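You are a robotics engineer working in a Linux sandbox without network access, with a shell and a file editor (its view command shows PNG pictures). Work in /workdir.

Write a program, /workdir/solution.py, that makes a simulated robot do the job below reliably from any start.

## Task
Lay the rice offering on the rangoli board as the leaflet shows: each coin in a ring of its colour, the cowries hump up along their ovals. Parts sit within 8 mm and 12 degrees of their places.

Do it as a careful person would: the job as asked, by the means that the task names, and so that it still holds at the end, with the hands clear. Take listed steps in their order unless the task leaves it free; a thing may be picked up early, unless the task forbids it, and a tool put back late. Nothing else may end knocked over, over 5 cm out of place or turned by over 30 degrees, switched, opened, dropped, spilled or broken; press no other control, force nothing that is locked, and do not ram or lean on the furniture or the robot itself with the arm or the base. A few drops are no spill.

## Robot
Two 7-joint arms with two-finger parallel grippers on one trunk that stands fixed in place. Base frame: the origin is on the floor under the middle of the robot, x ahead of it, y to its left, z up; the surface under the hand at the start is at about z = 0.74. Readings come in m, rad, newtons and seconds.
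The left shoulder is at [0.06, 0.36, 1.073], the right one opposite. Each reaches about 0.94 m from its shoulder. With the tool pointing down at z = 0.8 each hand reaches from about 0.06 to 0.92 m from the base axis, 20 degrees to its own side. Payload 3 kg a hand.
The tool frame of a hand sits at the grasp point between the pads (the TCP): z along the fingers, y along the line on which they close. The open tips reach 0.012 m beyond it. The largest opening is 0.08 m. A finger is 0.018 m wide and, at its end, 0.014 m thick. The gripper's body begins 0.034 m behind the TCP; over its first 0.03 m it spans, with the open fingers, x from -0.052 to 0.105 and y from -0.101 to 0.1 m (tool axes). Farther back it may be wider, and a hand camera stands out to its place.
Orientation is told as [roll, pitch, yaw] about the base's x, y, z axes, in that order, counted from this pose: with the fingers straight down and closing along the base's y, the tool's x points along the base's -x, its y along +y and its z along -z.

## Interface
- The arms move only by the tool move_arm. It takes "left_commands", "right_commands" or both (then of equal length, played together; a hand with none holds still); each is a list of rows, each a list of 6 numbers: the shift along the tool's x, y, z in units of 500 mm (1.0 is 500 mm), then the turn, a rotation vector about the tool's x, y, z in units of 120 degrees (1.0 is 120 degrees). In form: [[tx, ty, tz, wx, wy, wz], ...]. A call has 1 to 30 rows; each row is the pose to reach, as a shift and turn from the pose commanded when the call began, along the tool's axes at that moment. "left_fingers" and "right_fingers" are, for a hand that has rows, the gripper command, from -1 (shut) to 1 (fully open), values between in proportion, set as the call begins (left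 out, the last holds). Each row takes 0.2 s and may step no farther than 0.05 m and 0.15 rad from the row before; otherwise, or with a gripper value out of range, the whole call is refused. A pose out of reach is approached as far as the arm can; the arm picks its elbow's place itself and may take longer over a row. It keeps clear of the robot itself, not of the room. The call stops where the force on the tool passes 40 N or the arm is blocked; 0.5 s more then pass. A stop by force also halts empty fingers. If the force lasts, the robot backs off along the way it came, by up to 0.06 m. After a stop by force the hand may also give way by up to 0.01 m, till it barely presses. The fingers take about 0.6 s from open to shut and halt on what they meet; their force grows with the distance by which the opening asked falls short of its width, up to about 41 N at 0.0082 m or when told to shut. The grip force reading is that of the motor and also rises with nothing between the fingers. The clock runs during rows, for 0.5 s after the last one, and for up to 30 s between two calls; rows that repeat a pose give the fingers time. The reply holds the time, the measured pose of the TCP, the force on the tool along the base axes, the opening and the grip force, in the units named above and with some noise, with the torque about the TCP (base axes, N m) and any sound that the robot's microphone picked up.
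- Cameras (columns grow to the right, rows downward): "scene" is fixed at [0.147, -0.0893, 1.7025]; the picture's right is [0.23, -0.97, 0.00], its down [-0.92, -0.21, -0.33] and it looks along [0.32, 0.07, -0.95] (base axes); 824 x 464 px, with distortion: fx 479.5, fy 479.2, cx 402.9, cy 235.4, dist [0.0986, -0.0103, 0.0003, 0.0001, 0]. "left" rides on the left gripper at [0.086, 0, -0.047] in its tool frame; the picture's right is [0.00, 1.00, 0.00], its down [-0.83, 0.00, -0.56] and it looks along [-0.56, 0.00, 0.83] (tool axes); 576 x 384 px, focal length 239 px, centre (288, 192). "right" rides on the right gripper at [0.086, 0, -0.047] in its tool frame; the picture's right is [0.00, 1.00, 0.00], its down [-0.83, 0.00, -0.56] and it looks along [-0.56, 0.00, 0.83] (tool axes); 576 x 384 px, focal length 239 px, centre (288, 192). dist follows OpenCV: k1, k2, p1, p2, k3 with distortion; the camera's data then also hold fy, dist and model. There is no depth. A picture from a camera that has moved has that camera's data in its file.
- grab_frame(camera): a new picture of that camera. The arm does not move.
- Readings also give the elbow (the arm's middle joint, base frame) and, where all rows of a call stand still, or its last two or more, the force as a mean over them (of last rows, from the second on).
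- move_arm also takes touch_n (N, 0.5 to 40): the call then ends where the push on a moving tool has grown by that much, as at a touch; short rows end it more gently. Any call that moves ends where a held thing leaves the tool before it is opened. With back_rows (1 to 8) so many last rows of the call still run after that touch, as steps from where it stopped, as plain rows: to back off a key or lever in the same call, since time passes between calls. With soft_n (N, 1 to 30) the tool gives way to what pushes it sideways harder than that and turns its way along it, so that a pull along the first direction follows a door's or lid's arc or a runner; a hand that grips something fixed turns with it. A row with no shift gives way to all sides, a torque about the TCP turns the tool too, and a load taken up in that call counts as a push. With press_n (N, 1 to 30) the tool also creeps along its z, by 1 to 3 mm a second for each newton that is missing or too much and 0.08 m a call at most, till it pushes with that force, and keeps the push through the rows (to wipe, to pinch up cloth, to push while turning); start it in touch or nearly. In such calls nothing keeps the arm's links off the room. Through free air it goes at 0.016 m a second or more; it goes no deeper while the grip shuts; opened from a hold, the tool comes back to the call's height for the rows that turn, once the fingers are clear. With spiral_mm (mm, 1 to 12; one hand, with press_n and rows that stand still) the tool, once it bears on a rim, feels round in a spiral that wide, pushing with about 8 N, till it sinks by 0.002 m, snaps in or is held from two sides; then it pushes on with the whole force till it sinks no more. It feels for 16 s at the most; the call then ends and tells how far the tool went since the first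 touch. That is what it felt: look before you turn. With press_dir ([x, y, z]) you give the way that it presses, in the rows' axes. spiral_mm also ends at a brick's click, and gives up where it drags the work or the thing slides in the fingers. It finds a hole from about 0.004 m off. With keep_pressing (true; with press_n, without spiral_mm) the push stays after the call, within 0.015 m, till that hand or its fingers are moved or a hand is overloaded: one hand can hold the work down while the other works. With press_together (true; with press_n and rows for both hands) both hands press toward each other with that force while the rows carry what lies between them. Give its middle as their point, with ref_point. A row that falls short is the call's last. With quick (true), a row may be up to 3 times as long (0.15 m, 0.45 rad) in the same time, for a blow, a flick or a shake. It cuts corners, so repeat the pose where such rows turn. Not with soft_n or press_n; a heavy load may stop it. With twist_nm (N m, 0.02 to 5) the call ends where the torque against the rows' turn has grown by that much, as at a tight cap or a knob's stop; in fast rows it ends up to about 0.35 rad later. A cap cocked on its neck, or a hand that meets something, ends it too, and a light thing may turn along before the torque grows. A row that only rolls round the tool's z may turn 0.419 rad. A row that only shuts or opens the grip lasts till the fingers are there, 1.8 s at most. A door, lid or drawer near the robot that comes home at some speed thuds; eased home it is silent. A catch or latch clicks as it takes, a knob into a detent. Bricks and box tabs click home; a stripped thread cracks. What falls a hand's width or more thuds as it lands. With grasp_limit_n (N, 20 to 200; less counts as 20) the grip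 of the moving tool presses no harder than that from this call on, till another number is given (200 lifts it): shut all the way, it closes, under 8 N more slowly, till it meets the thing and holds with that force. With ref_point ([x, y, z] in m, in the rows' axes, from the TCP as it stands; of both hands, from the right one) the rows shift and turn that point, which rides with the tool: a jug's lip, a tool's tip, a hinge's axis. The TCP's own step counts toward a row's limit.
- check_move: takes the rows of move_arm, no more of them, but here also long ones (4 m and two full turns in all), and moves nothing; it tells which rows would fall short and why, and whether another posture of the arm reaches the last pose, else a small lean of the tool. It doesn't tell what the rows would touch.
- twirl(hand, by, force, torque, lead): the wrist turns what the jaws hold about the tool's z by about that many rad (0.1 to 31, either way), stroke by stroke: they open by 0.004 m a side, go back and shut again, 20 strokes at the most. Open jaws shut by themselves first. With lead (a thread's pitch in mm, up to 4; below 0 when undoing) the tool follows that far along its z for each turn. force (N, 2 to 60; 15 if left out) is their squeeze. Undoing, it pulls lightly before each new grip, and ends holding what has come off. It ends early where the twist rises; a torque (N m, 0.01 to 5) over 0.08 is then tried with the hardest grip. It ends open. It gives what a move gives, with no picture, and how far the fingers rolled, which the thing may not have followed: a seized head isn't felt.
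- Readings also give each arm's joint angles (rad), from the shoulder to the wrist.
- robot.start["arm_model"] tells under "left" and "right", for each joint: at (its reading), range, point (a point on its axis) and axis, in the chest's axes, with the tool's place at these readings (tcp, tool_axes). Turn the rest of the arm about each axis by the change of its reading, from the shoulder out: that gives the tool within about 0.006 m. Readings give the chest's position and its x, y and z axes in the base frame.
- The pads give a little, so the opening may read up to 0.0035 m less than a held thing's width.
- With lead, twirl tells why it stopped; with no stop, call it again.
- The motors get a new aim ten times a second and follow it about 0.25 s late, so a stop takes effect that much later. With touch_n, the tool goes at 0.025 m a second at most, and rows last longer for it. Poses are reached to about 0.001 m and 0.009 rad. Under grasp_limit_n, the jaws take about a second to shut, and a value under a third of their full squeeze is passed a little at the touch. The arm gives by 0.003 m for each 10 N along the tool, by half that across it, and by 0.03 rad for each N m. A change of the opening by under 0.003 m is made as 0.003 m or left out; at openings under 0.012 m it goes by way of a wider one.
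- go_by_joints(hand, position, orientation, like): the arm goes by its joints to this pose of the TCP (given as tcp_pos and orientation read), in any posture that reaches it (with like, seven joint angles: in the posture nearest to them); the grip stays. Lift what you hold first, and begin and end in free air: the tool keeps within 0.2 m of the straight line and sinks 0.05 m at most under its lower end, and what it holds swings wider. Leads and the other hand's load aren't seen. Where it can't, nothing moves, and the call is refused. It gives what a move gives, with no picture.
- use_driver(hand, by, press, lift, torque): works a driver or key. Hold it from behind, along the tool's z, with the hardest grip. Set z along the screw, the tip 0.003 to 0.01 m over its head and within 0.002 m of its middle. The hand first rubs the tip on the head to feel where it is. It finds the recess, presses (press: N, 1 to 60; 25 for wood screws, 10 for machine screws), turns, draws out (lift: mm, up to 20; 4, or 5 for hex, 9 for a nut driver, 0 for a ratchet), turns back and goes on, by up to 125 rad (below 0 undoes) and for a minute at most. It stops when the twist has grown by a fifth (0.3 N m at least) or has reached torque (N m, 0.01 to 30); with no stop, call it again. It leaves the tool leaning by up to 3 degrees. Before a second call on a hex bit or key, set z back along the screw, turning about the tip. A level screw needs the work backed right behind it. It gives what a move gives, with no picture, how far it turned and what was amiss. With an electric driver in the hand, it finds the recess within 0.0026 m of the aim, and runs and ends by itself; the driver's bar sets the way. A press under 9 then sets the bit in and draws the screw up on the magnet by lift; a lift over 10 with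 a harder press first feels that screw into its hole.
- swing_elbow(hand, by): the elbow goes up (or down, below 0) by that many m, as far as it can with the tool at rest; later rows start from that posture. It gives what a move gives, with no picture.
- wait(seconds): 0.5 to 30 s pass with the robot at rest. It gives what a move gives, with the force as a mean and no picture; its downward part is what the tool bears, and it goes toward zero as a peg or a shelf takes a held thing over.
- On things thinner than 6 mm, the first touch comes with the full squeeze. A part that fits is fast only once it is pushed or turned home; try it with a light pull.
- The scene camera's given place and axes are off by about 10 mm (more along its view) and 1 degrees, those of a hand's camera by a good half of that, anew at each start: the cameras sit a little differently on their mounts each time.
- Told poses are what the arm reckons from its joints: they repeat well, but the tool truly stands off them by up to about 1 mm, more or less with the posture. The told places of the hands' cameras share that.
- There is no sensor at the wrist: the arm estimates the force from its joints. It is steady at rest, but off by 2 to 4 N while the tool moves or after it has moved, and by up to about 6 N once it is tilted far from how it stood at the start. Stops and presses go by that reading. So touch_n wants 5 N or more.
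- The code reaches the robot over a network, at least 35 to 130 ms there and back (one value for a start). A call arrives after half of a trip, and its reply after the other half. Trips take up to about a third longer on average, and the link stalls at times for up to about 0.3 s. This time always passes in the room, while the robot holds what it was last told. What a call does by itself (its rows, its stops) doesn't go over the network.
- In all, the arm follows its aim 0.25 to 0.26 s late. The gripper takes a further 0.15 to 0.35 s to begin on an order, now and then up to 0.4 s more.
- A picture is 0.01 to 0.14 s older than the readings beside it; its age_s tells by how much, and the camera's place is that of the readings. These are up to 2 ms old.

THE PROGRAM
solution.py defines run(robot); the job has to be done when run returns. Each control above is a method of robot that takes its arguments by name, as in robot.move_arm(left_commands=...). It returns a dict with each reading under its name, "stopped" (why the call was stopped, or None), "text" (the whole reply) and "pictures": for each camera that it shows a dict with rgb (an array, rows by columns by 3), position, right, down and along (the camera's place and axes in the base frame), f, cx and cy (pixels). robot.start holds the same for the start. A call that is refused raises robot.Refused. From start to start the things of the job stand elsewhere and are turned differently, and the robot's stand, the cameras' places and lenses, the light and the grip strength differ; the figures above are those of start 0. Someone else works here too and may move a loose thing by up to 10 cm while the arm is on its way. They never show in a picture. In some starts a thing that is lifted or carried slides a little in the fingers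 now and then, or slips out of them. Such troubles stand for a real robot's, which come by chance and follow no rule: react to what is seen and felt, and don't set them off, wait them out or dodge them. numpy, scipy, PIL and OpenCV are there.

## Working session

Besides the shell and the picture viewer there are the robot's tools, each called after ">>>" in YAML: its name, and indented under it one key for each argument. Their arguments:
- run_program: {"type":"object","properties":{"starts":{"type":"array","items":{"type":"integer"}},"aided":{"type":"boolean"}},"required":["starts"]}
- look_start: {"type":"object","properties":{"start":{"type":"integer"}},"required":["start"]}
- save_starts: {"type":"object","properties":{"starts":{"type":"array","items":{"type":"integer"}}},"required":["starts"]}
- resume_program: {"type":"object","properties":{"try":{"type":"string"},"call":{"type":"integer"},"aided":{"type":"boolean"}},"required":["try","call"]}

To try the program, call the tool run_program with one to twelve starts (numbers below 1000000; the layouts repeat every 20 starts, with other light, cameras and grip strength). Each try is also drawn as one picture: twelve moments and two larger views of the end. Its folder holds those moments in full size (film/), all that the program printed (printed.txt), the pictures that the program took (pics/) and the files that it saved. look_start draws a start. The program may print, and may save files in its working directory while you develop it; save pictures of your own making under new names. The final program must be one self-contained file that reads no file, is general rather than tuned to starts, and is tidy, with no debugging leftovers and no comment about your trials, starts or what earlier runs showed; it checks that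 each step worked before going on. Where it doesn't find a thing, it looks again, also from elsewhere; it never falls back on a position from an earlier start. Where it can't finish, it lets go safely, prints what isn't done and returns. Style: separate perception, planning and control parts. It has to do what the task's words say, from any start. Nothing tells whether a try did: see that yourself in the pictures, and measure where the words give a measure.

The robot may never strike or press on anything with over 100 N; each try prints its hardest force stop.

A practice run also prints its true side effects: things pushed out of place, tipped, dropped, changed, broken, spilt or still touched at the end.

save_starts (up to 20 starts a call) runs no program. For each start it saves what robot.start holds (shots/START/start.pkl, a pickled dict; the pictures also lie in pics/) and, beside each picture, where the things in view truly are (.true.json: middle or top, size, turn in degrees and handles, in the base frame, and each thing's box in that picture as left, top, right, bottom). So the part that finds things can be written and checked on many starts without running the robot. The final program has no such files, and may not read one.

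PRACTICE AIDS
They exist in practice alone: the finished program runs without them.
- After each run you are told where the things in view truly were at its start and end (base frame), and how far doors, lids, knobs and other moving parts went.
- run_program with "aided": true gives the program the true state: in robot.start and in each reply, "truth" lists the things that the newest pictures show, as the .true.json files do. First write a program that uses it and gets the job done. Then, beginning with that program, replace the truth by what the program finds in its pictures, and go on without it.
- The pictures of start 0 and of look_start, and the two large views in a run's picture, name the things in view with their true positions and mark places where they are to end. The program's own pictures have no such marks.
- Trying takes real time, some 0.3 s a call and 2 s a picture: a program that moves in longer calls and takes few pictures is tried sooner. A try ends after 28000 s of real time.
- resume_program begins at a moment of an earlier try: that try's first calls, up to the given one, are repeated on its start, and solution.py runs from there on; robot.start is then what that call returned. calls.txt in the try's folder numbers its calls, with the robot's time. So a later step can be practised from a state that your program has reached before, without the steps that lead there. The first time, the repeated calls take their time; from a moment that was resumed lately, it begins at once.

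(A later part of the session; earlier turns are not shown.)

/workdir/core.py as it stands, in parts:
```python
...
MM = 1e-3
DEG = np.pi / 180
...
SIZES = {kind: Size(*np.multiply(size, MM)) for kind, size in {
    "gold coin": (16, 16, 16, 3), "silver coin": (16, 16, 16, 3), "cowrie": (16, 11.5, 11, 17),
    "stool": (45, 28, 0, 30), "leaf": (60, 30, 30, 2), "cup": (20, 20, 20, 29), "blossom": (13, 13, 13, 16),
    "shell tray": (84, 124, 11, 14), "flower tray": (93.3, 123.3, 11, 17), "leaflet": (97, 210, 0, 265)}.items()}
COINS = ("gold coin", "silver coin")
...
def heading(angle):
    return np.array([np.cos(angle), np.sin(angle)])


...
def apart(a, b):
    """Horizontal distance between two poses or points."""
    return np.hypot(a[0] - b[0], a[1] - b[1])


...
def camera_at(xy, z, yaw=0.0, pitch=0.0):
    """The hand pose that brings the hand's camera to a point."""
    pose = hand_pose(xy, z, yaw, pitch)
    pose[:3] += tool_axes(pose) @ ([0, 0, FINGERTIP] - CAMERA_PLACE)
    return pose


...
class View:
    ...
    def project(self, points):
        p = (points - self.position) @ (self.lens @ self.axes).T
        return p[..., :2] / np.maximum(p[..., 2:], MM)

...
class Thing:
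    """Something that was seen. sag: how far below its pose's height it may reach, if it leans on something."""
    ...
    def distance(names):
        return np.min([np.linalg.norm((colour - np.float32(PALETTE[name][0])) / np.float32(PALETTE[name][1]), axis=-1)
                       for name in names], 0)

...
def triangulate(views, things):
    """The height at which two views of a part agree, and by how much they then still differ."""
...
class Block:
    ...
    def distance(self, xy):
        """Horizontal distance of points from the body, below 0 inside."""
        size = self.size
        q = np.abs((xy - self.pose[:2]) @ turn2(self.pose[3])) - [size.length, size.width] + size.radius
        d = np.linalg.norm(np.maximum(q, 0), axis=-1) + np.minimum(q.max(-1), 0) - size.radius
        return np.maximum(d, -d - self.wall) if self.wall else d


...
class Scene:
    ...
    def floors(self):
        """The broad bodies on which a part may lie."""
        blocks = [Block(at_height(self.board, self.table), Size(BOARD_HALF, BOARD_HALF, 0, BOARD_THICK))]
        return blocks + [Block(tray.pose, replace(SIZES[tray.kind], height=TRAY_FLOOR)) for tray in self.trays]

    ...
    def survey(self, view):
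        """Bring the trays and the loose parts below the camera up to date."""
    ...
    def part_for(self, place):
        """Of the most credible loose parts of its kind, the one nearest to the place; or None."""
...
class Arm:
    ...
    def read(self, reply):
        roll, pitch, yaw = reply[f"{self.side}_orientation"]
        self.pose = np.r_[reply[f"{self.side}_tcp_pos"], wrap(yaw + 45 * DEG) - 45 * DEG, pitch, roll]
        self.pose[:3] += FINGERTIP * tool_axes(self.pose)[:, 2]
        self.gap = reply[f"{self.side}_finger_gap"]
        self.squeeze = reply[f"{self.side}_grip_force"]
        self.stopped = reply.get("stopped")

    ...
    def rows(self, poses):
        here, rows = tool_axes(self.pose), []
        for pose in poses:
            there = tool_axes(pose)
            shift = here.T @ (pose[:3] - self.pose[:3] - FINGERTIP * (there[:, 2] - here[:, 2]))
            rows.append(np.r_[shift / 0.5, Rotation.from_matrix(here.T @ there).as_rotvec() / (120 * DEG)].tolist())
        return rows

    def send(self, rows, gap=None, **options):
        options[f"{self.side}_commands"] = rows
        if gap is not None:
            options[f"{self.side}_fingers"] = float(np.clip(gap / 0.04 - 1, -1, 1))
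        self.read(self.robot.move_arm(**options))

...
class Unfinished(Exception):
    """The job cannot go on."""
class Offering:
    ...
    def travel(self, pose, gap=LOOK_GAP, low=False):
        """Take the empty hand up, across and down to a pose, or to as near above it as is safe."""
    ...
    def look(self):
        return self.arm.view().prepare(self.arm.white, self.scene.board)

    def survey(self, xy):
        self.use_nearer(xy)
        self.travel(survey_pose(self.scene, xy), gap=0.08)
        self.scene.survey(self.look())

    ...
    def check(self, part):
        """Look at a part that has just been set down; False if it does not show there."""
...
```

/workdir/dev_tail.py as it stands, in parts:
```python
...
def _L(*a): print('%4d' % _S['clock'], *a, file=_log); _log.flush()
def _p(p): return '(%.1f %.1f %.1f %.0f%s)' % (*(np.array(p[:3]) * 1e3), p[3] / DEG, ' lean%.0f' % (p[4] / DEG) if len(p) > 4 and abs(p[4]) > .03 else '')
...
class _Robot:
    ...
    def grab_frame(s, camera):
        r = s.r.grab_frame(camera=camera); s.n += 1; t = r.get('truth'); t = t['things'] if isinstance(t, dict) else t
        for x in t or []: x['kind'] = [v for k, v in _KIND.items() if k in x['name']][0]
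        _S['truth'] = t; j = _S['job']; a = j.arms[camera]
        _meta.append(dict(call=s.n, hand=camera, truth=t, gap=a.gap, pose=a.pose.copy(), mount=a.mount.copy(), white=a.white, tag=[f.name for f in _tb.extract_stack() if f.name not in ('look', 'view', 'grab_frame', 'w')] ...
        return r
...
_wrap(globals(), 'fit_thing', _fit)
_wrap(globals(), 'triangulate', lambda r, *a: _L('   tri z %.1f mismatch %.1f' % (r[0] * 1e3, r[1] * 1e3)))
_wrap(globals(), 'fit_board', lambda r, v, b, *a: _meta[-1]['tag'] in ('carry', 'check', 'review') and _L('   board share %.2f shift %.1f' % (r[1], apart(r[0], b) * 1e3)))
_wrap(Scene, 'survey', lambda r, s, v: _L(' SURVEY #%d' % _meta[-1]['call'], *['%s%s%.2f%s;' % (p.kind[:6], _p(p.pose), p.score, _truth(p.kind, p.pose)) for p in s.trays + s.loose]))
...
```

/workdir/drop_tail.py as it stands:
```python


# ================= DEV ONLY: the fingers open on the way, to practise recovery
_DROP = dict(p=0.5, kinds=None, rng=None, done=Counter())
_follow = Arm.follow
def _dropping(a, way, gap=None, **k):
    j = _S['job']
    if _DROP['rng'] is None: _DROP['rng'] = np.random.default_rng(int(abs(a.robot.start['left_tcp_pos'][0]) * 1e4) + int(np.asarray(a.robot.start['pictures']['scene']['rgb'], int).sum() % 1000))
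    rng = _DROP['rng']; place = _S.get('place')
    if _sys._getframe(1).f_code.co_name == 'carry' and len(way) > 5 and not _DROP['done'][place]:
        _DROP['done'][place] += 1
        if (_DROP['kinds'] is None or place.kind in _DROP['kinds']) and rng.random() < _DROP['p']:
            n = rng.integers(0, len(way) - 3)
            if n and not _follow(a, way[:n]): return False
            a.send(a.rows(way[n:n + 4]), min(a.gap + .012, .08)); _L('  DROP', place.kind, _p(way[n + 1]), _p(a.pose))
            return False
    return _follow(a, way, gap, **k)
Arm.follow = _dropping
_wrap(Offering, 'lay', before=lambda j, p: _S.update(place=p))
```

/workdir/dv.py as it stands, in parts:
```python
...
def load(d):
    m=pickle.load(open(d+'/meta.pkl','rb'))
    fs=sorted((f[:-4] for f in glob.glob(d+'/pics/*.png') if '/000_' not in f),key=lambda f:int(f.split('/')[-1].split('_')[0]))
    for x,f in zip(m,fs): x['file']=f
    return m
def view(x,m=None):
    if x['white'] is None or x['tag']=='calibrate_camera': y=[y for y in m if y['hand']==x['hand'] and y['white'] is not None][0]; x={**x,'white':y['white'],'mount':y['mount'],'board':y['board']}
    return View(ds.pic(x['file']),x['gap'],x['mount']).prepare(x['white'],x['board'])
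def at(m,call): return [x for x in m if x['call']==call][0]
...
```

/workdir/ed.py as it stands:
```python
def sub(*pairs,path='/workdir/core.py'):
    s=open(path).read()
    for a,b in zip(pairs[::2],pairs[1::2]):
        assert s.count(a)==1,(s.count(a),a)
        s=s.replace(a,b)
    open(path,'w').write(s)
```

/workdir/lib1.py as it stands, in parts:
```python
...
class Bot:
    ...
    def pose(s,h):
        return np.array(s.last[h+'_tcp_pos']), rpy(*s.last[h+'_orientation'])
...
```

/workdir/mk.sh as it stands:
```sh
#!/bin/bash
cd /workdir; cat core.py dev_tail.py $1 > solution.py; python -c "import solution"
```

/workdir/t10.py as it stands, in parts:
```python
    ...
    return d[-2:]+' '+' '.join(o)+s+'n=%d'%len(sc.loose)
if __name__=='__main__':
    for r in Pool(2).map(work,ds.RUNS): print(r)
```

```bash
cd /workdir && cat > lg.py <<'E'
"""compact log: only what follows trouble. lg.py run start [from to]"""
import sys,re
L=open('/workdir/runs/%s_start%s/log.txt'%tuple(sys.argv[1:3])).read().split('\n')
a,b=(map(int,sys.argv[3:5]) if len(sys.argv)>3 else (0,99999))
last=None
for l in L:
    if not l[:5].strip().isdigit(): print(l); continue
    if not a<=int(l.split()[0])<=b: continue
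    if any(k in l for k in('ask ','board share',' tri ')) and 'mismatch' not in l or ('tri ' in l and float(l.split()[-1])<3): continue
    if 'fit review' in l and 'UNSEEN' not in l: continue
    if 'SURVEY' in l:
        k=last.split()[0][:5] if last else ''
        l=l[:l.index('#')+5]+' '.join(p for p in l[l.index('#')+4:].split(';') if 'TILT' in p or any(w in p for w in kind))
    if '==' in l: last=l.split('== ')[1]; kind=[w for w in('gold','silver','cowrie','stool','leaf','cup','blosso') if w in last][-1:] if 'cowrie' not in last else ['cowrie']
    if 'kind' not in dir(): kind=[]
    print(re.sub(r'(\d)\.\d\b(?=[ )])',r'\1',l)[:230].replace('the force on the tool changed by as much','touch'))
E
sed -i "s/^last=None/last=None; kind=[]/" lg.py
sed -i "s/x\['kind'\] = \[v for k, v in _KIND.items() if k in x\['name'\]\]\[0\]/x['kind'] = ([v for k, v in _KIND.items() if k in x['name']] + ['other'])[0]/" dev_tail.py
for s in 74 75 76 77; do echo $s; grep -h "DROP" runs/021_start$s/log.txt | cut -c1-70 | tr '\n' ';' | sed 's/  */ /g'; echo; done; python lg.py 021 74 | grep -n -A40 "DROP cup" | head -60
```

```text
74
 100 DROP gold coin (395.1 229.4 780.3 -33) (393.9 194.4 780.8 -34); 177 DROP silver coin (554.8 286.2 780.3 -27) (556.0 262.3 780.0 -25; 252 DROP silver coin (414.1 103.6 781.3 -33) (408.0 70.1 780.7 -34); 413 DROP cowrie (397.1 159.8 782.8 90) (393.5 125.5 782.6 90); 527 DROP cup (420.8 -109.6 802.7 42) (436.1 -79.7 823.4 40);
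75
 106 DROP gold coin (419.7 168.7 779.6 30) (426.5 136.4 779.4 29); 175 DROP silver coin (589.7 30.5 777.7 -46) (595.1 -3.5 780.5 -46); 409 DROP cowrie (568.6 116.4 773.2 86) (576.1 92.3 773.4 87); 473 DROP cowrie (515.1 22.3 779.1 -61) (516.7 -11.8 779.4 -52); 617 DROP leaf (531.0 -170.6 805.1 83) (533.4 -138.6 807.0 83);1282 DROP silver coin (475.4 -103.3 809.0 -94 lean-6) (458.9 -126.2 ;
76
 82 DROP gold coin (535.7 211.8 780.6 -13) (545.1 180.8 780.6 -12); 171 DROP silver coin (579.5 13.9 786.4 -40) (580.6 -18.2 787.3 -39); 234 DROP silver coin (426.1 36.9 781.6 -40) (419.3 3.7 779.3 -40); 287 DROP cowrie (570.2 134.0 781.6 -5) (573.3 102.7 782.4 -4); 346 DROP cowrie (508.2 128.6 780.0 68) (506.3 98.9 779.9 60); 492 DROP stool (499.4 -87.1 812.5 -89) (494.6 -60.3 813.0 -89); 606 DROP cup (468.4 -67.7 822.9 29) (478.2 -45.3 822.7 29); 720 DROP blossom (431.0 -195.5 778.5 60) (439.9 -161.8 789.2 60);
77
 185 DROP cowrie (591.4 30.1 782.6 4) (596.8 6.5 779.2 4); 327 DROP cowrie (400.1 49.7 782.6 -85) (400.9 20.4 782.9 -86); 444 DROP stool (526.8 -273.7 792.3 -88) (524.2 -250.5 792.7 -87); 506 DROP leaf (470.2 -191.4 782.5 93) (476.2 -158.5 796.1 93); 579 DROP cup (438.0 -144.0 802.5 -29) (453.3 -113.9 821.6 -29); 783 DROP blossom (414.9 -241.9 777.1 45) (428.1 -214.2 788.8 45);
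171: 527   DROP cup (420 -109 802 42) (436 -79 823 40)
172- 527   carry LOST (436 -79 823 40) gap 51 0.1N
173- 530  SURVEY #309  cup(559 -76 760 0)0.87| err 150 61 z732 TILT 86
174- 533 == cup (483 14 792 -91)
175- 535    fit inspect #313 cup (567 -78 760 0) 1.14 | err 158 59 z732 TILT 86
176- 536    fit inspect #315 cup (558 -78 760 0) 1.02 | err 149 59 z732 TILT 86
177- 536   inspect True (563 -78 760 0)  | err 154 59 z732 TILT 86
178- 536   plan right (563 -78 769 0) (483 14 801 -1) open 54 cost 0 
179- 547   pick FAILED (563 -78 768 -0) gap 54 0.1N
180- 550  SURVEY #323 
181- 553 == cup (483 14 792 -91)
182- 559  SURVEY #328 
183- 565  SURVEY #331 
184- 569  SURVEY #333  cup(560 -72 760 0)0.87| err 151 65 z732 TILT 86
185- 572    fit inspect #335 cup (570 -80 760 0) 1.05 | err 161 57 z732 TILT 86
186- 573    fit inspect #337 cup (565 -85 760 0) 1.13 | err 156 52 z732 TILT 86
187- 573   inspect True (568 -83 760 0)  | err 159 55 z732 TILT 86
188- 573   plan right (568 -83 769 30 lean-6) (483 14 801 29 lean-6) open 54 cost 2 
189- 585   pick FAILED (569 -82 769 30 lean-6) gap 53 0.0N
190- 589  SURVEY #345 
191- 592 == cup (483 14 792 -91)
192- 598  SURVEY #350 
193- 604  SURVEY #353 
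194- 608  SURVEY #355 
195- 616  SURVEY #358 
196- 622  SURVEY #361 
197- 629  SURVEY #364 
198- 634  SURVEY #367  cup(407 -138 740 0)0.75| err -1 -0 z732 TILT 86
199- 644    fit inspect #369 cup (410 -140 740 0) 0.25 UNSEEN | err 1 -2 z732 TILT 86
200- 644   inspect False (407 -138 740 0)  | err -1 -0 z732 TILT 86
201- 648  SURVEY #371  cup(557 -81 760 0)0.79| err 148 56 z732 TILT 86
202- 648 == cup (483 14 792 -91)
203- 651    fit inspect #373 cup (569 -81 760 0) 1.24 | err 160 56 z732 TILT 86
204- 652    fit inspect #375 cup (565 -85 760 0) 1.25 | err 156 52 z732 TILT 86
205- 652   inspect True (567 -83 760 0)  | err 158 54 z732 TILT 86
206- 652   plan right (567 -83 769 -30 lean-6) (483 14 801 -31 lean-6) open 54 cost 2 
207- 665   pick FAILED (567 -83 769 -30 lean-6) gap 53 0.2N
208- 669  SURVEY #383 
209- 672 == cup (483 14 792 -91)
210- 678  SURVEY #388 
211- 684  SURVEY #391 
```

```bash
cd /workdir && python lg.py 021 75 170 330 | head -50; echo ...; python lg.py 021 75 600 800 | head -64
```

```text
 170   pick True (565 209 752 -45) gap 30 17.7N
 175   DROP silver coin (589 30 777 -46) (595 -3 780 -46)
 175   carry LOST (595 -3 780 -46) gap 42 0.1N
 179  SURVEY #91 f
 183 == far silver coin (618 -183 759 -96)
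 186  SURVEY #95 f silver(461 213 753 87)1.32| err -0 -1 z754  silver(593 37 739 0)0.94| err 6 -8 z740 TILT 57
 213    fit inspect #97 silver coin (588 48 739 0) 0.23 UNSEEN | err 1 2 z740 TILT 57
 213   inspect False (593 37 739 0)  | err 6 -8 z740 TILT 57
 214  SURVEY #99 f silver(461 213 753 87)1.34| err -0 -1 z754
 214 == far silver coin (618 -183 759 -96)
 219    fit inspect #101 silver coin (461 214 753 87) 1.54 | err -0 -0 z754
 220    fit inspect #103 silver coin (461 214 753 87) 1.43 | err -0 -0 z754
 220   inspect True (461 214 753 87)  | err -0 -0 z754
 220   plan left (461 214 752 30) (618 -183 760 27) open 46 cost 1 
 228   pick True (461 214 752 30) gap 30 17.5N
 236   carry True (618 -183 777 28) gap 30 17.2N
 241   put (618 -183 760 28) gap 40.5
 243    fit check #116 silver coin (619 -182 759 84) 1.11 | err 0 -0 z760
 243   accept [1 0. ]
 246 == near silver coin (431 -165 759 -96)
 249  SURVEY #120  silver(593 37 739 0)0.91| err 6 -9 z740 TILT 55
 275    fit inspect #122 silver coin (590 48 739 0) 0.28 UNSEEN | err 3 1 z740 TILT 55
 275   inspect False (593 37 739 0)  | err 6 -9 z740 TILT 55
 277  SURVEY #124 
 277 == near silver coin (431 -165 759 -96)
 281  SURVEY #126  silver(593 37 739 0)0.95| err 6 -9 z740 TILT 55
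 307    fit inspect #128 silver coin (591 48 739 0) 0.27 UNSEEN | err 4 1 z740 TILT 55
 307   inspect False (593 37 739 0)  | err 6 -9 z740 TILT 55
 308  SURVEY #130 
 308 == near silver coin (431 -165 759 -96)
 313  SURVEY #132  silver(592 37 739 0)0.93| err 5 -9 z740 TILT 55

...
 600    fit inspect #278 leaf (521 -346 756 262) 1.36 | err 0 -0 z750 dyaw -0
 601    fit inspect #280 leaf (521 -345 756 262) 1.38 | err 0 0 z750 dyaw -0
 601   inspect True (521 -345 756 262)  | err 0 0 z750 dyaw -0
 601   plan right (524 -326 754 82) (535 -66 790 84) open 73 cost 1 
 612   pick True (524 -326 753 82) gap 58 17.9N
 617   DROP leaf (531 -170 805 83) (533 -138 807 83)
 617   carry LOST (533 -138 807 83) gap 70 0.2N
 622  SURVEY #291  leaf(534 -214 739 256)1.00| err 6 -1 z737 dyaw -5 TILT 22
 625    fit review #293 silver coin (616 -174 759 -96) 0.55 UNSEEN | err -2 7 z760
 625 == far silver coin (618 -183 759 -96)
 631    fit inspect #295 silver coin (620 -180 759 84) 0.99 | err 1 1 z760
 632    fit inspect #297 silver coin (621 -180 759 84) 0.92 | err 2 1 z760
 632   inspect True (620 -180 759 84)  | err 1 1 z760
 632   accept [3 0. ]
 632 == leaf (533 -85 789 -96)
 637    fit inspect #300 leaf (530 -209 739 260) 0.81 | err 2 4 z737 dyaw -1 TILT 22
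 639    fit inspect #302 leaf (533 -205 739 258) 0.86 | err 5 7 z737 dyaw -3 TILT 22
 639   inspect True (529 -210 749 261) SAG 10 | err 1 2 z737 dyaw -0 TILT 22
 639   plan right (532 -190 750 81) (535 -66 790 84) open 73 cost 124 touchdown
 647      stop : touch z759 F [1.7, -1.2, 0.1]
 649      stop : touch z759 F [1.9, -1.6, 0.6]
 650   pick FAILED (533 -191 759 81) gap 72 0.1N
 655  SURVEY #310  leaf(536 -208 739 259)0.87| err 7 4 z737 dyaw -2 TILT 21
 658    fit review #312 silver coin (615 -174 759 -96) 0.59 UNSEEN | err -3 8 z760
 658 == far silver coin (618 -183 759 -96)
 664    fit inspect #314 silver coin (619 -180 759 84) 0.96 | err 0 1 z760
 665    fit inspect #316 silver coin (621 -180 759 84) 0.92 | err 2 1 z760
 665   inspect True (620 -181 759 84)  | err 1 1 z760
 665   accept [3 0. ]
 665 == leaf (533 -85 789 -96)
 671    fit inspect #319 leaf (530 -209 739 260) 0.79 | err 1 3 z737 dyaw -1 TILT 21
 672    fit inspect #321 leaf (530 -212 739 258) 0.72 | err 1 0 z737 dyaw -3 TILT 21
 672   inspect True (525 -231 788 271) SAG 15 | err -3 -18 z737 dyaw 10 TILT 21
 672   plan right (524 -211 769 91) (535 -66 790 84) open 73 cost 0 
 690   pick FAILED (524 -211 771 91) gap 72 0.2N
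 696  SURVEY #331  leaf(554 -205 739 256)0.87| err 9 8 z739 dyaw -5 TILT 17
 699    fit review #333 silver coin (616 -174 759 -96) 0.58 UNSEEN | err -2 7 z760
 699 == far silver coin (618 -183 759 -96)
 704    fit inspect #335 silver coin (619 -180 759 84) 0.98 | err 0 1 z760
 706    fit inspect #337 silver coin (621 -180 759 84) 0.90 | err 2 1 z760
 706   inspect True (620 -180 759 84)  | err 1 1 z760
 706   accept [3 0. ]
 706 == cowrie on the silver side (524 -180 759 -6)
 708    fit inspect #340 cowrie (518 -174 759 405) 0.81 | err -6 3 z760 dyaw 49
 710    fit inspect #342 cowrie (523 -174 759 391) 0.96 | err -1 3 z760 dyaw 35
 710   inspect True (515 -174 768 390) SAG 9 | err -9 3 z760 dyaw 34
 710   REJECT [13 35.1]
 710   plan right (515 -174 761 30) (524 -180 760 -6) open 36 cost 1 
 717      stop : touch z774 F [0.7, -0.8, 1.6]
 719      stop : touch z774 F [0.6, 0.5, 0.1]
 720   pick FAILED (515 -174 774 30) gap 35 0.0N
 723  SURVEY #350  leaf(555 -210 739 256)0.88| err 10 4 z739 dyaw -4 TILT 17  cowrie(517 -174 759 43)0.78| err -6 3 z760 dyaw 47
 728    fit review #352 silver coin (616 -174 759 -96) 0.58 UNSEEN | err -2 7 z760
 728 == far silver coin (618 -183 759 -96)
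 734    fit inspect #354 silver coin (620 -181 759 84) 1.01 | err 1 1 z760
 735    fit inspect #356 silver coin (621 -181 759 84) 0.92 | err 2 1 z760
 735   inspect True (620 -181 759 84)  | err 1 1 z760
 735   accept [3 0. ]
 735 == cowrie on the silver side (524 -180 759 -6)
 739    fit inspect #359 cowrie (519 -173 759 41) 0.86 | err -4 3 z760 dyaw 45
 740    fit inspect #361 cowrie (520 -176 759 205) 0.93 | err -3 0 z760 dyaw 29
 740   inspect True (517 -171 765 25) SAG 6 | err -6 5 z760 dyaw 29
 740   REJECT [12.  30.4]
 740   plan right (517 -171 761 -65) (524 -180 760 -96) open 45 cost 4 
```

```bash
cd /workdir && python lg.py 021 76 340 420 | head -20; echo ...; python lg.py 021 76 600 640| head; echo ...; python lg.py 021 76 715 780 | head -24; echo ...; python lg.py 021 77 | grep -B3 -A8 UNSEEN | head -50
```

```text
 343   pick True (512 187 747 83) gap 21 19.7N
 346   DROP cowrie (508 128 780 68) (506 98 779 60)
 346   carry LOST (506 98 779 60) gap 32 0.0N
 352  SURVEY #193 
 355 == cowrie on the silver side (489 -127 760 1)
 360    fit inspect #197 cowrie (460 193 745 83) 1.06 | err -0 0 z745 dyaw 0
 362    fit inspect #199 cowrie (460 193 745 83) 1.05 | err -0 0 z745 dyaw 0
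 362   inspect True (460 193 745 83)  | err -0 0 z745 dyaw 0
 362   plan left (460 193 747 83) (489 -127 762 1) open 29 cost 6 
 370   pick True (460 193 746 83) gap 21 18.4N
 377   carry True (489 -126 780 1) gap 21 18.1N
 382   put (489 -126 761 1) gap 31.0
 385    fit check #212 cowrie (488 -127 760 2) 1.04 | err -0 -0 z760 dyaw 2
 385   accept [0 0.8]
 387 == cowrie on the gold side (486 72 760 1)
 391    fit inspect #216 cowrie (409 199 745 264) 1.13 | err -0 0 z745 dyaw 1
 393    fit inspect #218 cowrie (409 200 745 264) 1.06 | err -0 1 z745 dyaw 1
 393   inspect True (409 199 745 264)  | err -0 0 z745 dyaw 1
 393   plan left (409 199 747 84) (486 72 762 1) open 36 cost 2 
 401   pick True (408 199 747 84) gap 21 17.8N
...
 600   pick True (389 -233 758 30) gap 39 19.1N
 606   DROP cup (468 -67 822 29) (478 -45 822 29)
 606   carry LOST (478 -45 822 29) gap 51 0.2N
 609  SURVEY #340 
 612 == cup (487 -27 792 -89)
 619  SURVEY #345 
 625  SURVEY #348 
 629  SURVEY #350 
 638  SURVEY #353 
  File "solution.py", line 1416, in run
...
 715   pick True (392 -335 747 60) gap 24 0.7N
 720   DROP blossom (431 -195 778 60) (439 -161 789 60)
 720   carry LOST (439 -161 789 60) gap 36 0.0N
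 725  SURVEY #400  blosso(240 -319 740 0)0.48| err -197 -103 z745 TILT 180  blosso(239 -246 740 0)0.47| err -198 -30 z745 TILT 180  blosso(240 -162 740 0)0.46| err -197 53 z745 TILT 180
 728 == blossom at the leaf's base (487 10 792 -89)
 737      short (177 510 835 90) (280 485 900 52)
 737    fit inspect #405 blossom (167 470 740 0) 0.40 UNSEEN | err -319 537 z792
 737   inspect False (177 455 740 0)  | err -309 522 z792
 739      short (168 455 945 0 lean20) (246 477 915 36 lean7)
 739  SURVEY #407  blosso(155 479 740 0)0.56| err -332 546 z792  blosso(233 456 740 0)0.55| err -253 523 z792  blosso(341 633 740 0)0.53| err -146 700 z792  blosso(240 -319 740 0)0.48| err -197 -103 z745 TILT 180  blosso(239 -246 
 739 == blossom at the leaf's base (487 10 792 -89)
 741      short (155 534 835 90) (246 478 913 37 lean7)
 741    fit inspect #409 blossom (155 479 740 0) 0.55 | err -331 546 z792
 742      short (155 479 779 90) (245 479 912 37 lean7)
 742    fit inspect #411 blossom (155 480 740 0) 0.56 | err -331 547 z792
 742   inspect True (162 458 826 0) SAG 15 | err -324 525 z792
 742      unreach left hand would fall short: row 1, 2, 3, 4 (row 1: joint 2, 4 at its end (1 is at the shoulder); short by 0.066 m and 0.454 rad; another posture of the arm reaches the last pose)
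 742      unreach left hand would fall short: row 1, 2, 3 (row 1: joint 2, 4 at its end (1 is at the shoulder); short by 0.132 m and 0.663 rad; another posture of the arm reaches the last pose)
 742      unreach left hand would fall short: row 1, 2, 3, 4, 5 (row 1: joint 2, 4 at its end (1 is at the shoulder); short by 0.066 m and 0.576 rad; another posture of the arm reaches the last pose)
 742      unreach left hand would fall short: row 1, 2, 3 (row 1: joint 2, 4 at its end (1 is at the shoulder); short by 0.132 m and 0.419 rad; another posture of the arm reaches the last pose)
 742      unreach left hand would fall short: row 1, 2, 3 (row 1: joint 2, 4 at its end (1 is at the shoulder); short by 0.132 m and 0.175 rad; another posture of the arm reaches the last pose)
 742      unreach left hand would fall short: row 1, 2, 3 (row 1: joint 2, 4 at its end (1 is at the shoulder); short by 0.132 m and 0.175 rad; another posture of the arm reaches the last pose)
 742      unreach left hand would fall short: row 1, 2, 3 (row 1: joint 2, 4 at its end (1 is at the shoulder); short by 0.132 m and 0.401 rad; another posture of the arm reaches the last pose)
 742      unreach left hand would fall short: row 1, 2, 3 (row 1: joint 2, 4 at its end (1 is at the shoulder); short by 0.132 m and 0.646 rad; another posture of the arm reaches the last pose)
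...
 327   DROP cowrie (400 49 782 -85) (400 20 782 -86)
 327   carry LOST (400 20 782 -86) gap 33 0.0N
 332  SURVEY #195 
 336    fit review #197 gold coin (394 65 760 -87) 0.08 UNSEEN | err -9 -1 z760
 336 == near gold coin (403 68 760 -87)
 340    fit inspect #199 gold coin (408 71 760 93) 0.46 UNSEEN | err 4 4 z760
 340   inspect False (404 67 760 93)  | err 0 0 z760
 341  SURVEY #201 
 341 == near gold coin (403 68 760 -87)
 345  SURVEY #203 
 351  SURVEY #206 
 356  SURVEY #208 
 364  SURVEY #211 
 372  SURVEY #214 
--
 582  SURVEY #335 
 586 == cup (502 -19 792 -87)
 593  SURVEY #340  cup(407 80 760 0)1.03| err -21 247 z731 TILT 62
 596    fit inspect #342 cup (397 69 760 0) 0.58 UNSEEN | err -30 236 z731 TILT 62
 596   inspect False (407 80 760 0)  | err -21 247 z731 TILT 62
 598  SURVEY #344 
 598 == cup (502 -19 792 -87)
 601  SURVEY #346  cup(407 81 760 0)1.02| err -20 248 z731 TILT 62
 605    fit inspect #348 cup (397 70 760 0) 0.58 UNSEEN | err -30 237 z731 TILT 62
 605   inspect False (407 81 760 0)  | err -20 248 z731 TILT 62
 606  SURVEY #350 
 606 == cup (502 -19 792 -87)
 609  SURVEY #352  cup(407 81 760 0)1.02| err -20 248 z731 TILT 62
 613    fit inspect #354 cup (397 69 760 0) 0.58 UNSEEN | err -30 236 z731 TILT 62
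 613   inspect False (407 81 760 0)  | err -20 248 z731 TILT 62
 614  SURVEY #356 
 614 == cup (502 -19 792 -87)
 618  SURVEY #358  cup(407 81 760 0)1.00| err -20 248 z731 TILT 62
 621    fit inspect #360 cup (397 70 760 0) 0.59 UNSEEN | err -30 237 z731 TILT 62
 621   inspect False (407 81 760 0)  | err -20 248 z731 TILT 62
 623  SURVEY #362 
 623 == cup (502 -19 792 -87)
 626  SURVEY #364  cup(407 81 760 0)1.02| err -20 248 z731 TILT 62
 632  SURVEY #367  cup(427 -170 740 0)1.14| err -0 -3 z731 TILT 62  cup(407 81 760 0)1.02| err -20 248 z731 TILT 62
 638    fit inspect #369 cup (427 -164 740 0) 0.47 UNSEEN | err -0 2 z731 TILT 62
 638   inspect False (427 -170 740 0)  | err -0 -3 z731 TILT 62
 642  SURVEY #371  cup(407 81 760 0)1.02| err -20 248 z731 TILT 62
 642 == cup (502 -19 792 -87)
 648  SURVEY #374  cup(407 80 760 0)1.02| err -20 247 z731 TILT 62
 655  SURVEY #377  cup(427 -170 740 0)1.14| err -0 -3 z731 TILT 62  cup(407 80 760 0)1.02| err -20 247 z731 TILT 62
 661    fit inspect #379 cup (427 -164 740 0) 0.42 UNSEEN | err -0 2 z731 TILT 62
 661   inspect False (427 -170 740 0)  | err -0 -3 z731 TILT 62
 666  SURVEY #381  cup(407 80 760 0)1.02| err -20 247 z731 TILT 62
 666 == cup (502 -19 792 -87)
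 672  SURVEY #384  cup(406 82 760 0)0.96| err -21 249 z731 TILT 62Exception ignored on flushing sys.stdout:
BrokenPipeError: [Errno 32] Broken pipe
```

```bash
cd /workdir && cat > t14.py <<'E'
from dv import *
def sheet(cases,name,cols=6,n=230):
    ims=[]
    for run,call,kind,near in cases:
        m=load('runs/'+run); x=at(m,call); v=view(x,m)
        T=[t for y in m if abs(y['call']-call)<12 for t in y['truth'] or [] if t['kind']==kind]; t=min(T,key=lambda t:apart(t['centre'],np.array(near)*1e-3))
        c=v.project(np.array(t['centre'])); d=np.linalg.norm(t['centre']-v.position); r=max(SIZES[kind].length*1.4,.04)/d*239
        M=np.array([[n/2/r,0,n/2-c[0]*n/2/r],[0,n/2/r,n/2-c[1]*n/2/r]]); im=cv2.warpAffine(np.clip(v.rgb,0,255).astype(np.uint8),M,(n,n),flags=cv2.INTER_CUBIC)
        cv2.putText(im,'%s #%d t%d'%(run[-2:],call,t['tilt']),(2,14),0,.5,(255,255,0),1); ims.append(im)
    while len(ims)%cols: ims.append(ims[0]*0)
    cv2.imwrite(name,np.vstack([np.hstack(ims[i:i+cols]) for i in range(0,len(ims),cols)])[...,::-1])
if __name__=='__main__':
    sheet([('021_start74',309,'cup',(410,-140)),('021_start74',367,'cup',(410,-140)),('021_start74',369,'cup',(410,-140)),('021_start76',340,'cup',(449,-126)),('021_start77',367,'cup',(427,-167)),('021_start77',369,'cup',(427,-167)),
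    ('021_start75',95,'silver coin',(587,46)),('021_start75',97,'silver coin',(587,46)),('021_start76',193,'cowrie',(527,119)),('021_start77',195,'cowrie',(400,60)),('021_start77',199,'gold coin',(403,68)),('021_start76',400,'blossom',(438,-216)),
    ('021_start75',291,'leaf',(530,-210)),('021_start75',300,'leaf',(530,-210)),('021_start75',302,'leaf',(530,-210)),('021_start75',293,'silver coin',(618,-183)),('021_start75',340,'cowrie',(523,-178)),('021_start75',342,'cowrie',(523,-178))],'v/a.png')
E
python t14.py; python - <<'E'
import json
for s in range(3):
  for c in('left','right','scene'):
    j=json.load(open(f'/workdir/shots/{s}/pics/000_{c}.true.json')); j=j['things'] if isinstance(j,dict) else j
    for t in j:
        if s==0 and c=='scene' : print(t['name'],t['size'],t['foot_top_z'],[k for k in t if k not in('name','size','centre','yaw','tilt','box','foot_top_z')])
E
```

```text
painted rangoli board [0.25, 0.25, 0.02] [0.74, 0.76] []
large gold coin [0.032, 0.032, 0.003] [0.754, 0.757] []
large gold coin [0.032, 0.032, 0.003] [0.754, 0.757] []
large silver coin [0.032, 0.032, 0.003] [0.754, 0.757] []
large silver coin [0.032, 0.032, 0.003] [0.754, 0.757] []
large money cowrie [0.032, 0.022, 0.017] [0.745, 0.762] []
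large money cowrie [0.032, 0.022, 0.017] [0.745, 0.762] []
large money cowrie [0.032, 0.022, 0.017] [0.745, 0.762] []
large money cowrie [0.032, 0.022, 0.017] [0.745, 0.762] []
double jasmine blossom [0.027, 0.026, 0.016] [0.745, 0.76] []
double jasmine blossom [0.027, 0.026, 0.016] [0.745, 0.76] []
oblong brass stool [0.09, 0.056, 0.03] [0.745, 0.775] []
narrow betel leaf [0.122, 0.06, 0.008] [0.75, 0.759] []
heaped rice cup [0.041, 0.04, 0.029] [0.745, 0.774] []
leaf and flower tray [0.19, 0.25, 0.017] [0.74, 0.757] []
coin and shell tray [0.17, 0.25, 0.014] [0.74, 0.754] []
```

View /workdir/v/a.png

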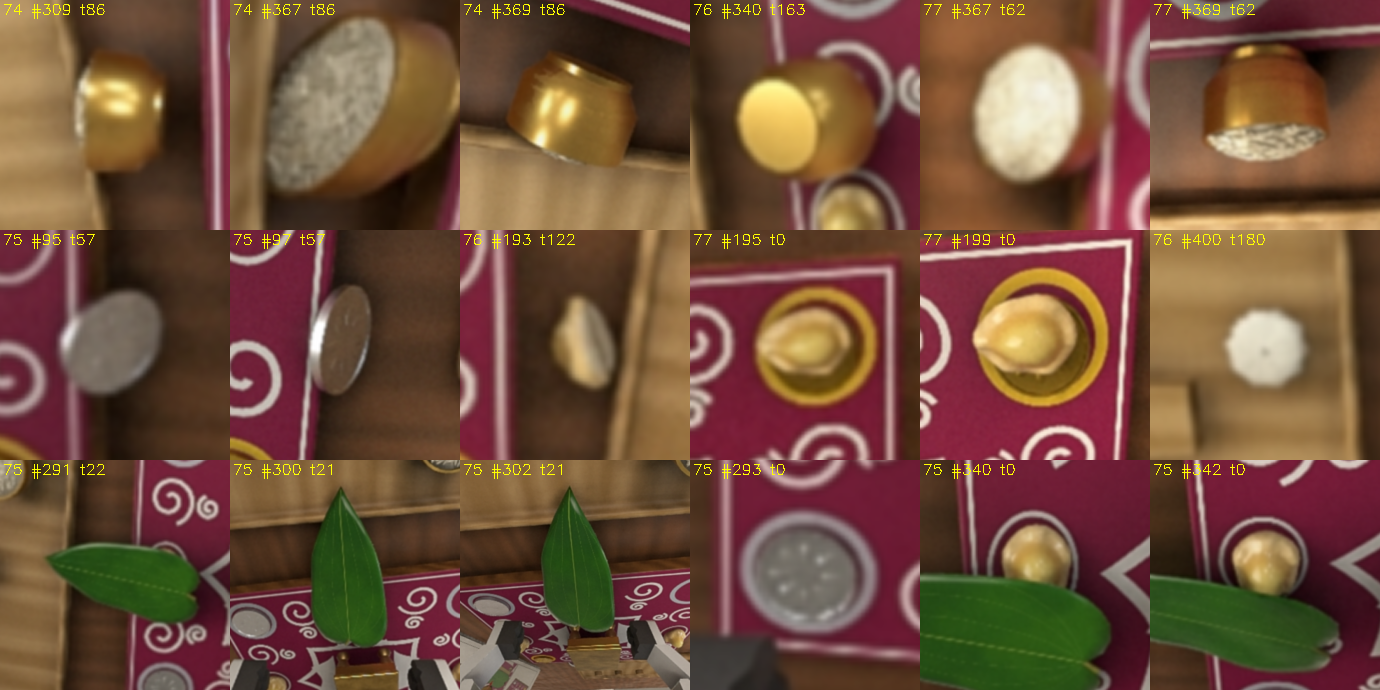

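```bash
cd /workdir
cat > col_tail.py <<'E'
# collect pictures of dropped parts
def _dropping(a, way, gap=None, **k):
    j = _S['job']
    if _DROP['rng'] is None: _DROP['rng'] = np.random.default_rng(int(np.asarray(a.robot.start['pictures']['scene']['rgb'], int).sum() % 100000))
    rng = _DROP['rng']; place = _S.get('place')
    if _sys._getframe(1).f_code.co_name == 'carry' and len(way) > 5 and not _DROP['done'][place]:
        _DROP['done'][place] += 1
        if rng.random() < (.6 if place.kind in COINS + ('stool', 'leaf') else 1):
            n = rng.integers(0, len(way) - 3)
            if rng.random() < .5: n = int(np.clip(np.argmin(np.abs(j.scene.floors()[0].distance(way[:, :2]) - rng.uniform(-.005, .06))) - 1, 0, len(way) - 4))
            if n and not _follow(a, way[:n]): return False
            a.send(a.rows(way[n:n + 4]), min(a.gap + .012, .08)); _L('  DROP', place.kind, _p(way[n + 1]), _p(a.pose)); _S['drop'] = way[n + 1]
            return False
    return _follow(a, way, gap, **k)
Arm.follow = _dropping
def examine(j, t):
    for yaw in (85, -5, -95, -180)[::1 if j.arm.pose[3] > -.8 else -1]:
        j.travel(camera_at(np.array(t['centre'][:2]) + _DROP['rng'].normal(0, .005, 2) - .1 * heading(yaw * DEG), max(j.scene.board[2], t['centre'][2] - .01) + .135, yaw * DEG), gap=.08); j.look(); _meta[-1]['target'] = t
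_again = Offering.look_again
def _look_again(j, part, pose):
    _again(j, part, pose)
    d = _S.pop('drop', None)
    if d is None: return
    T = [t for t in _S['truth'] if t['kind'] == part.kind and not any(apart(t['centre'], p.pose) < .008 for p in j.scene.laid.values() if p.kind == part.kind)]
    t = min(T, key=lambda t: apart(t['centre'], d) - t['tilt'] * .002); _meta[-1]['target'] = t; _meta[-1]['scene'] = _pk.dumps((j.scene.board, [(x.kind, x.pose) for x in j.scene.trays], [(p.kind, p.pose) for p in j.scene.laid.values()]))
    _L('  LANDED', t['kind'], t['centre'], t['tilt'])
    if t['tilt'] > 5 or _DROP['rng'].random() < .15: examine(j, t)
    if t['tilt'] > 12 and part.kind not in ('stool', 'leaf'):
        j.scene.loose = [p for p in j.scene.loose if apart(p.pose, t['centre']) > .025]
        j.scene.laid[_S['place']] = Thing(part.kind, np.r_[t['centre'][:2], t['centre'][2] - .005, 0])
Offering.look_again = _look_again
Offering.review = lambda j: None
Offering.ATTEMPTS = 4
def _search(j, place):
    j.survey(j.scene.board[:2] + [0, .26 if place.kind in COINS + ('cowrie',) else -.26])
    if not j.scene.part_for(place): j.attempts[place] = 9; raise Unfinished('none')
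    return j.scene.part_for(place)
Offering.search = _search
_pf = Scene.part_for
def _part_for(s, place):
    s.loose = [p for p in s.loose if p.score > .6 or p.pose[0] > .3]
    return _pf(s, place)
Scene.part_for = _part_for
E
python - <<'E'
import sys; sys.path.insert(0,'/workdir')
from ed import sub
sub("        return mismatch < 5 * MM\n","        return mismatch < 5 * MM and z - measured < 8 * MM\n",
"        z, mismatch = triangulate(views, fits)\n","        z, mismatch = triangulate(views, fits)\n        measured = z\n")
E
cat drop_tail.py col_tail.py > v/tail.py; ./mk.sh v/tail.py
```

```text
(no output)
```

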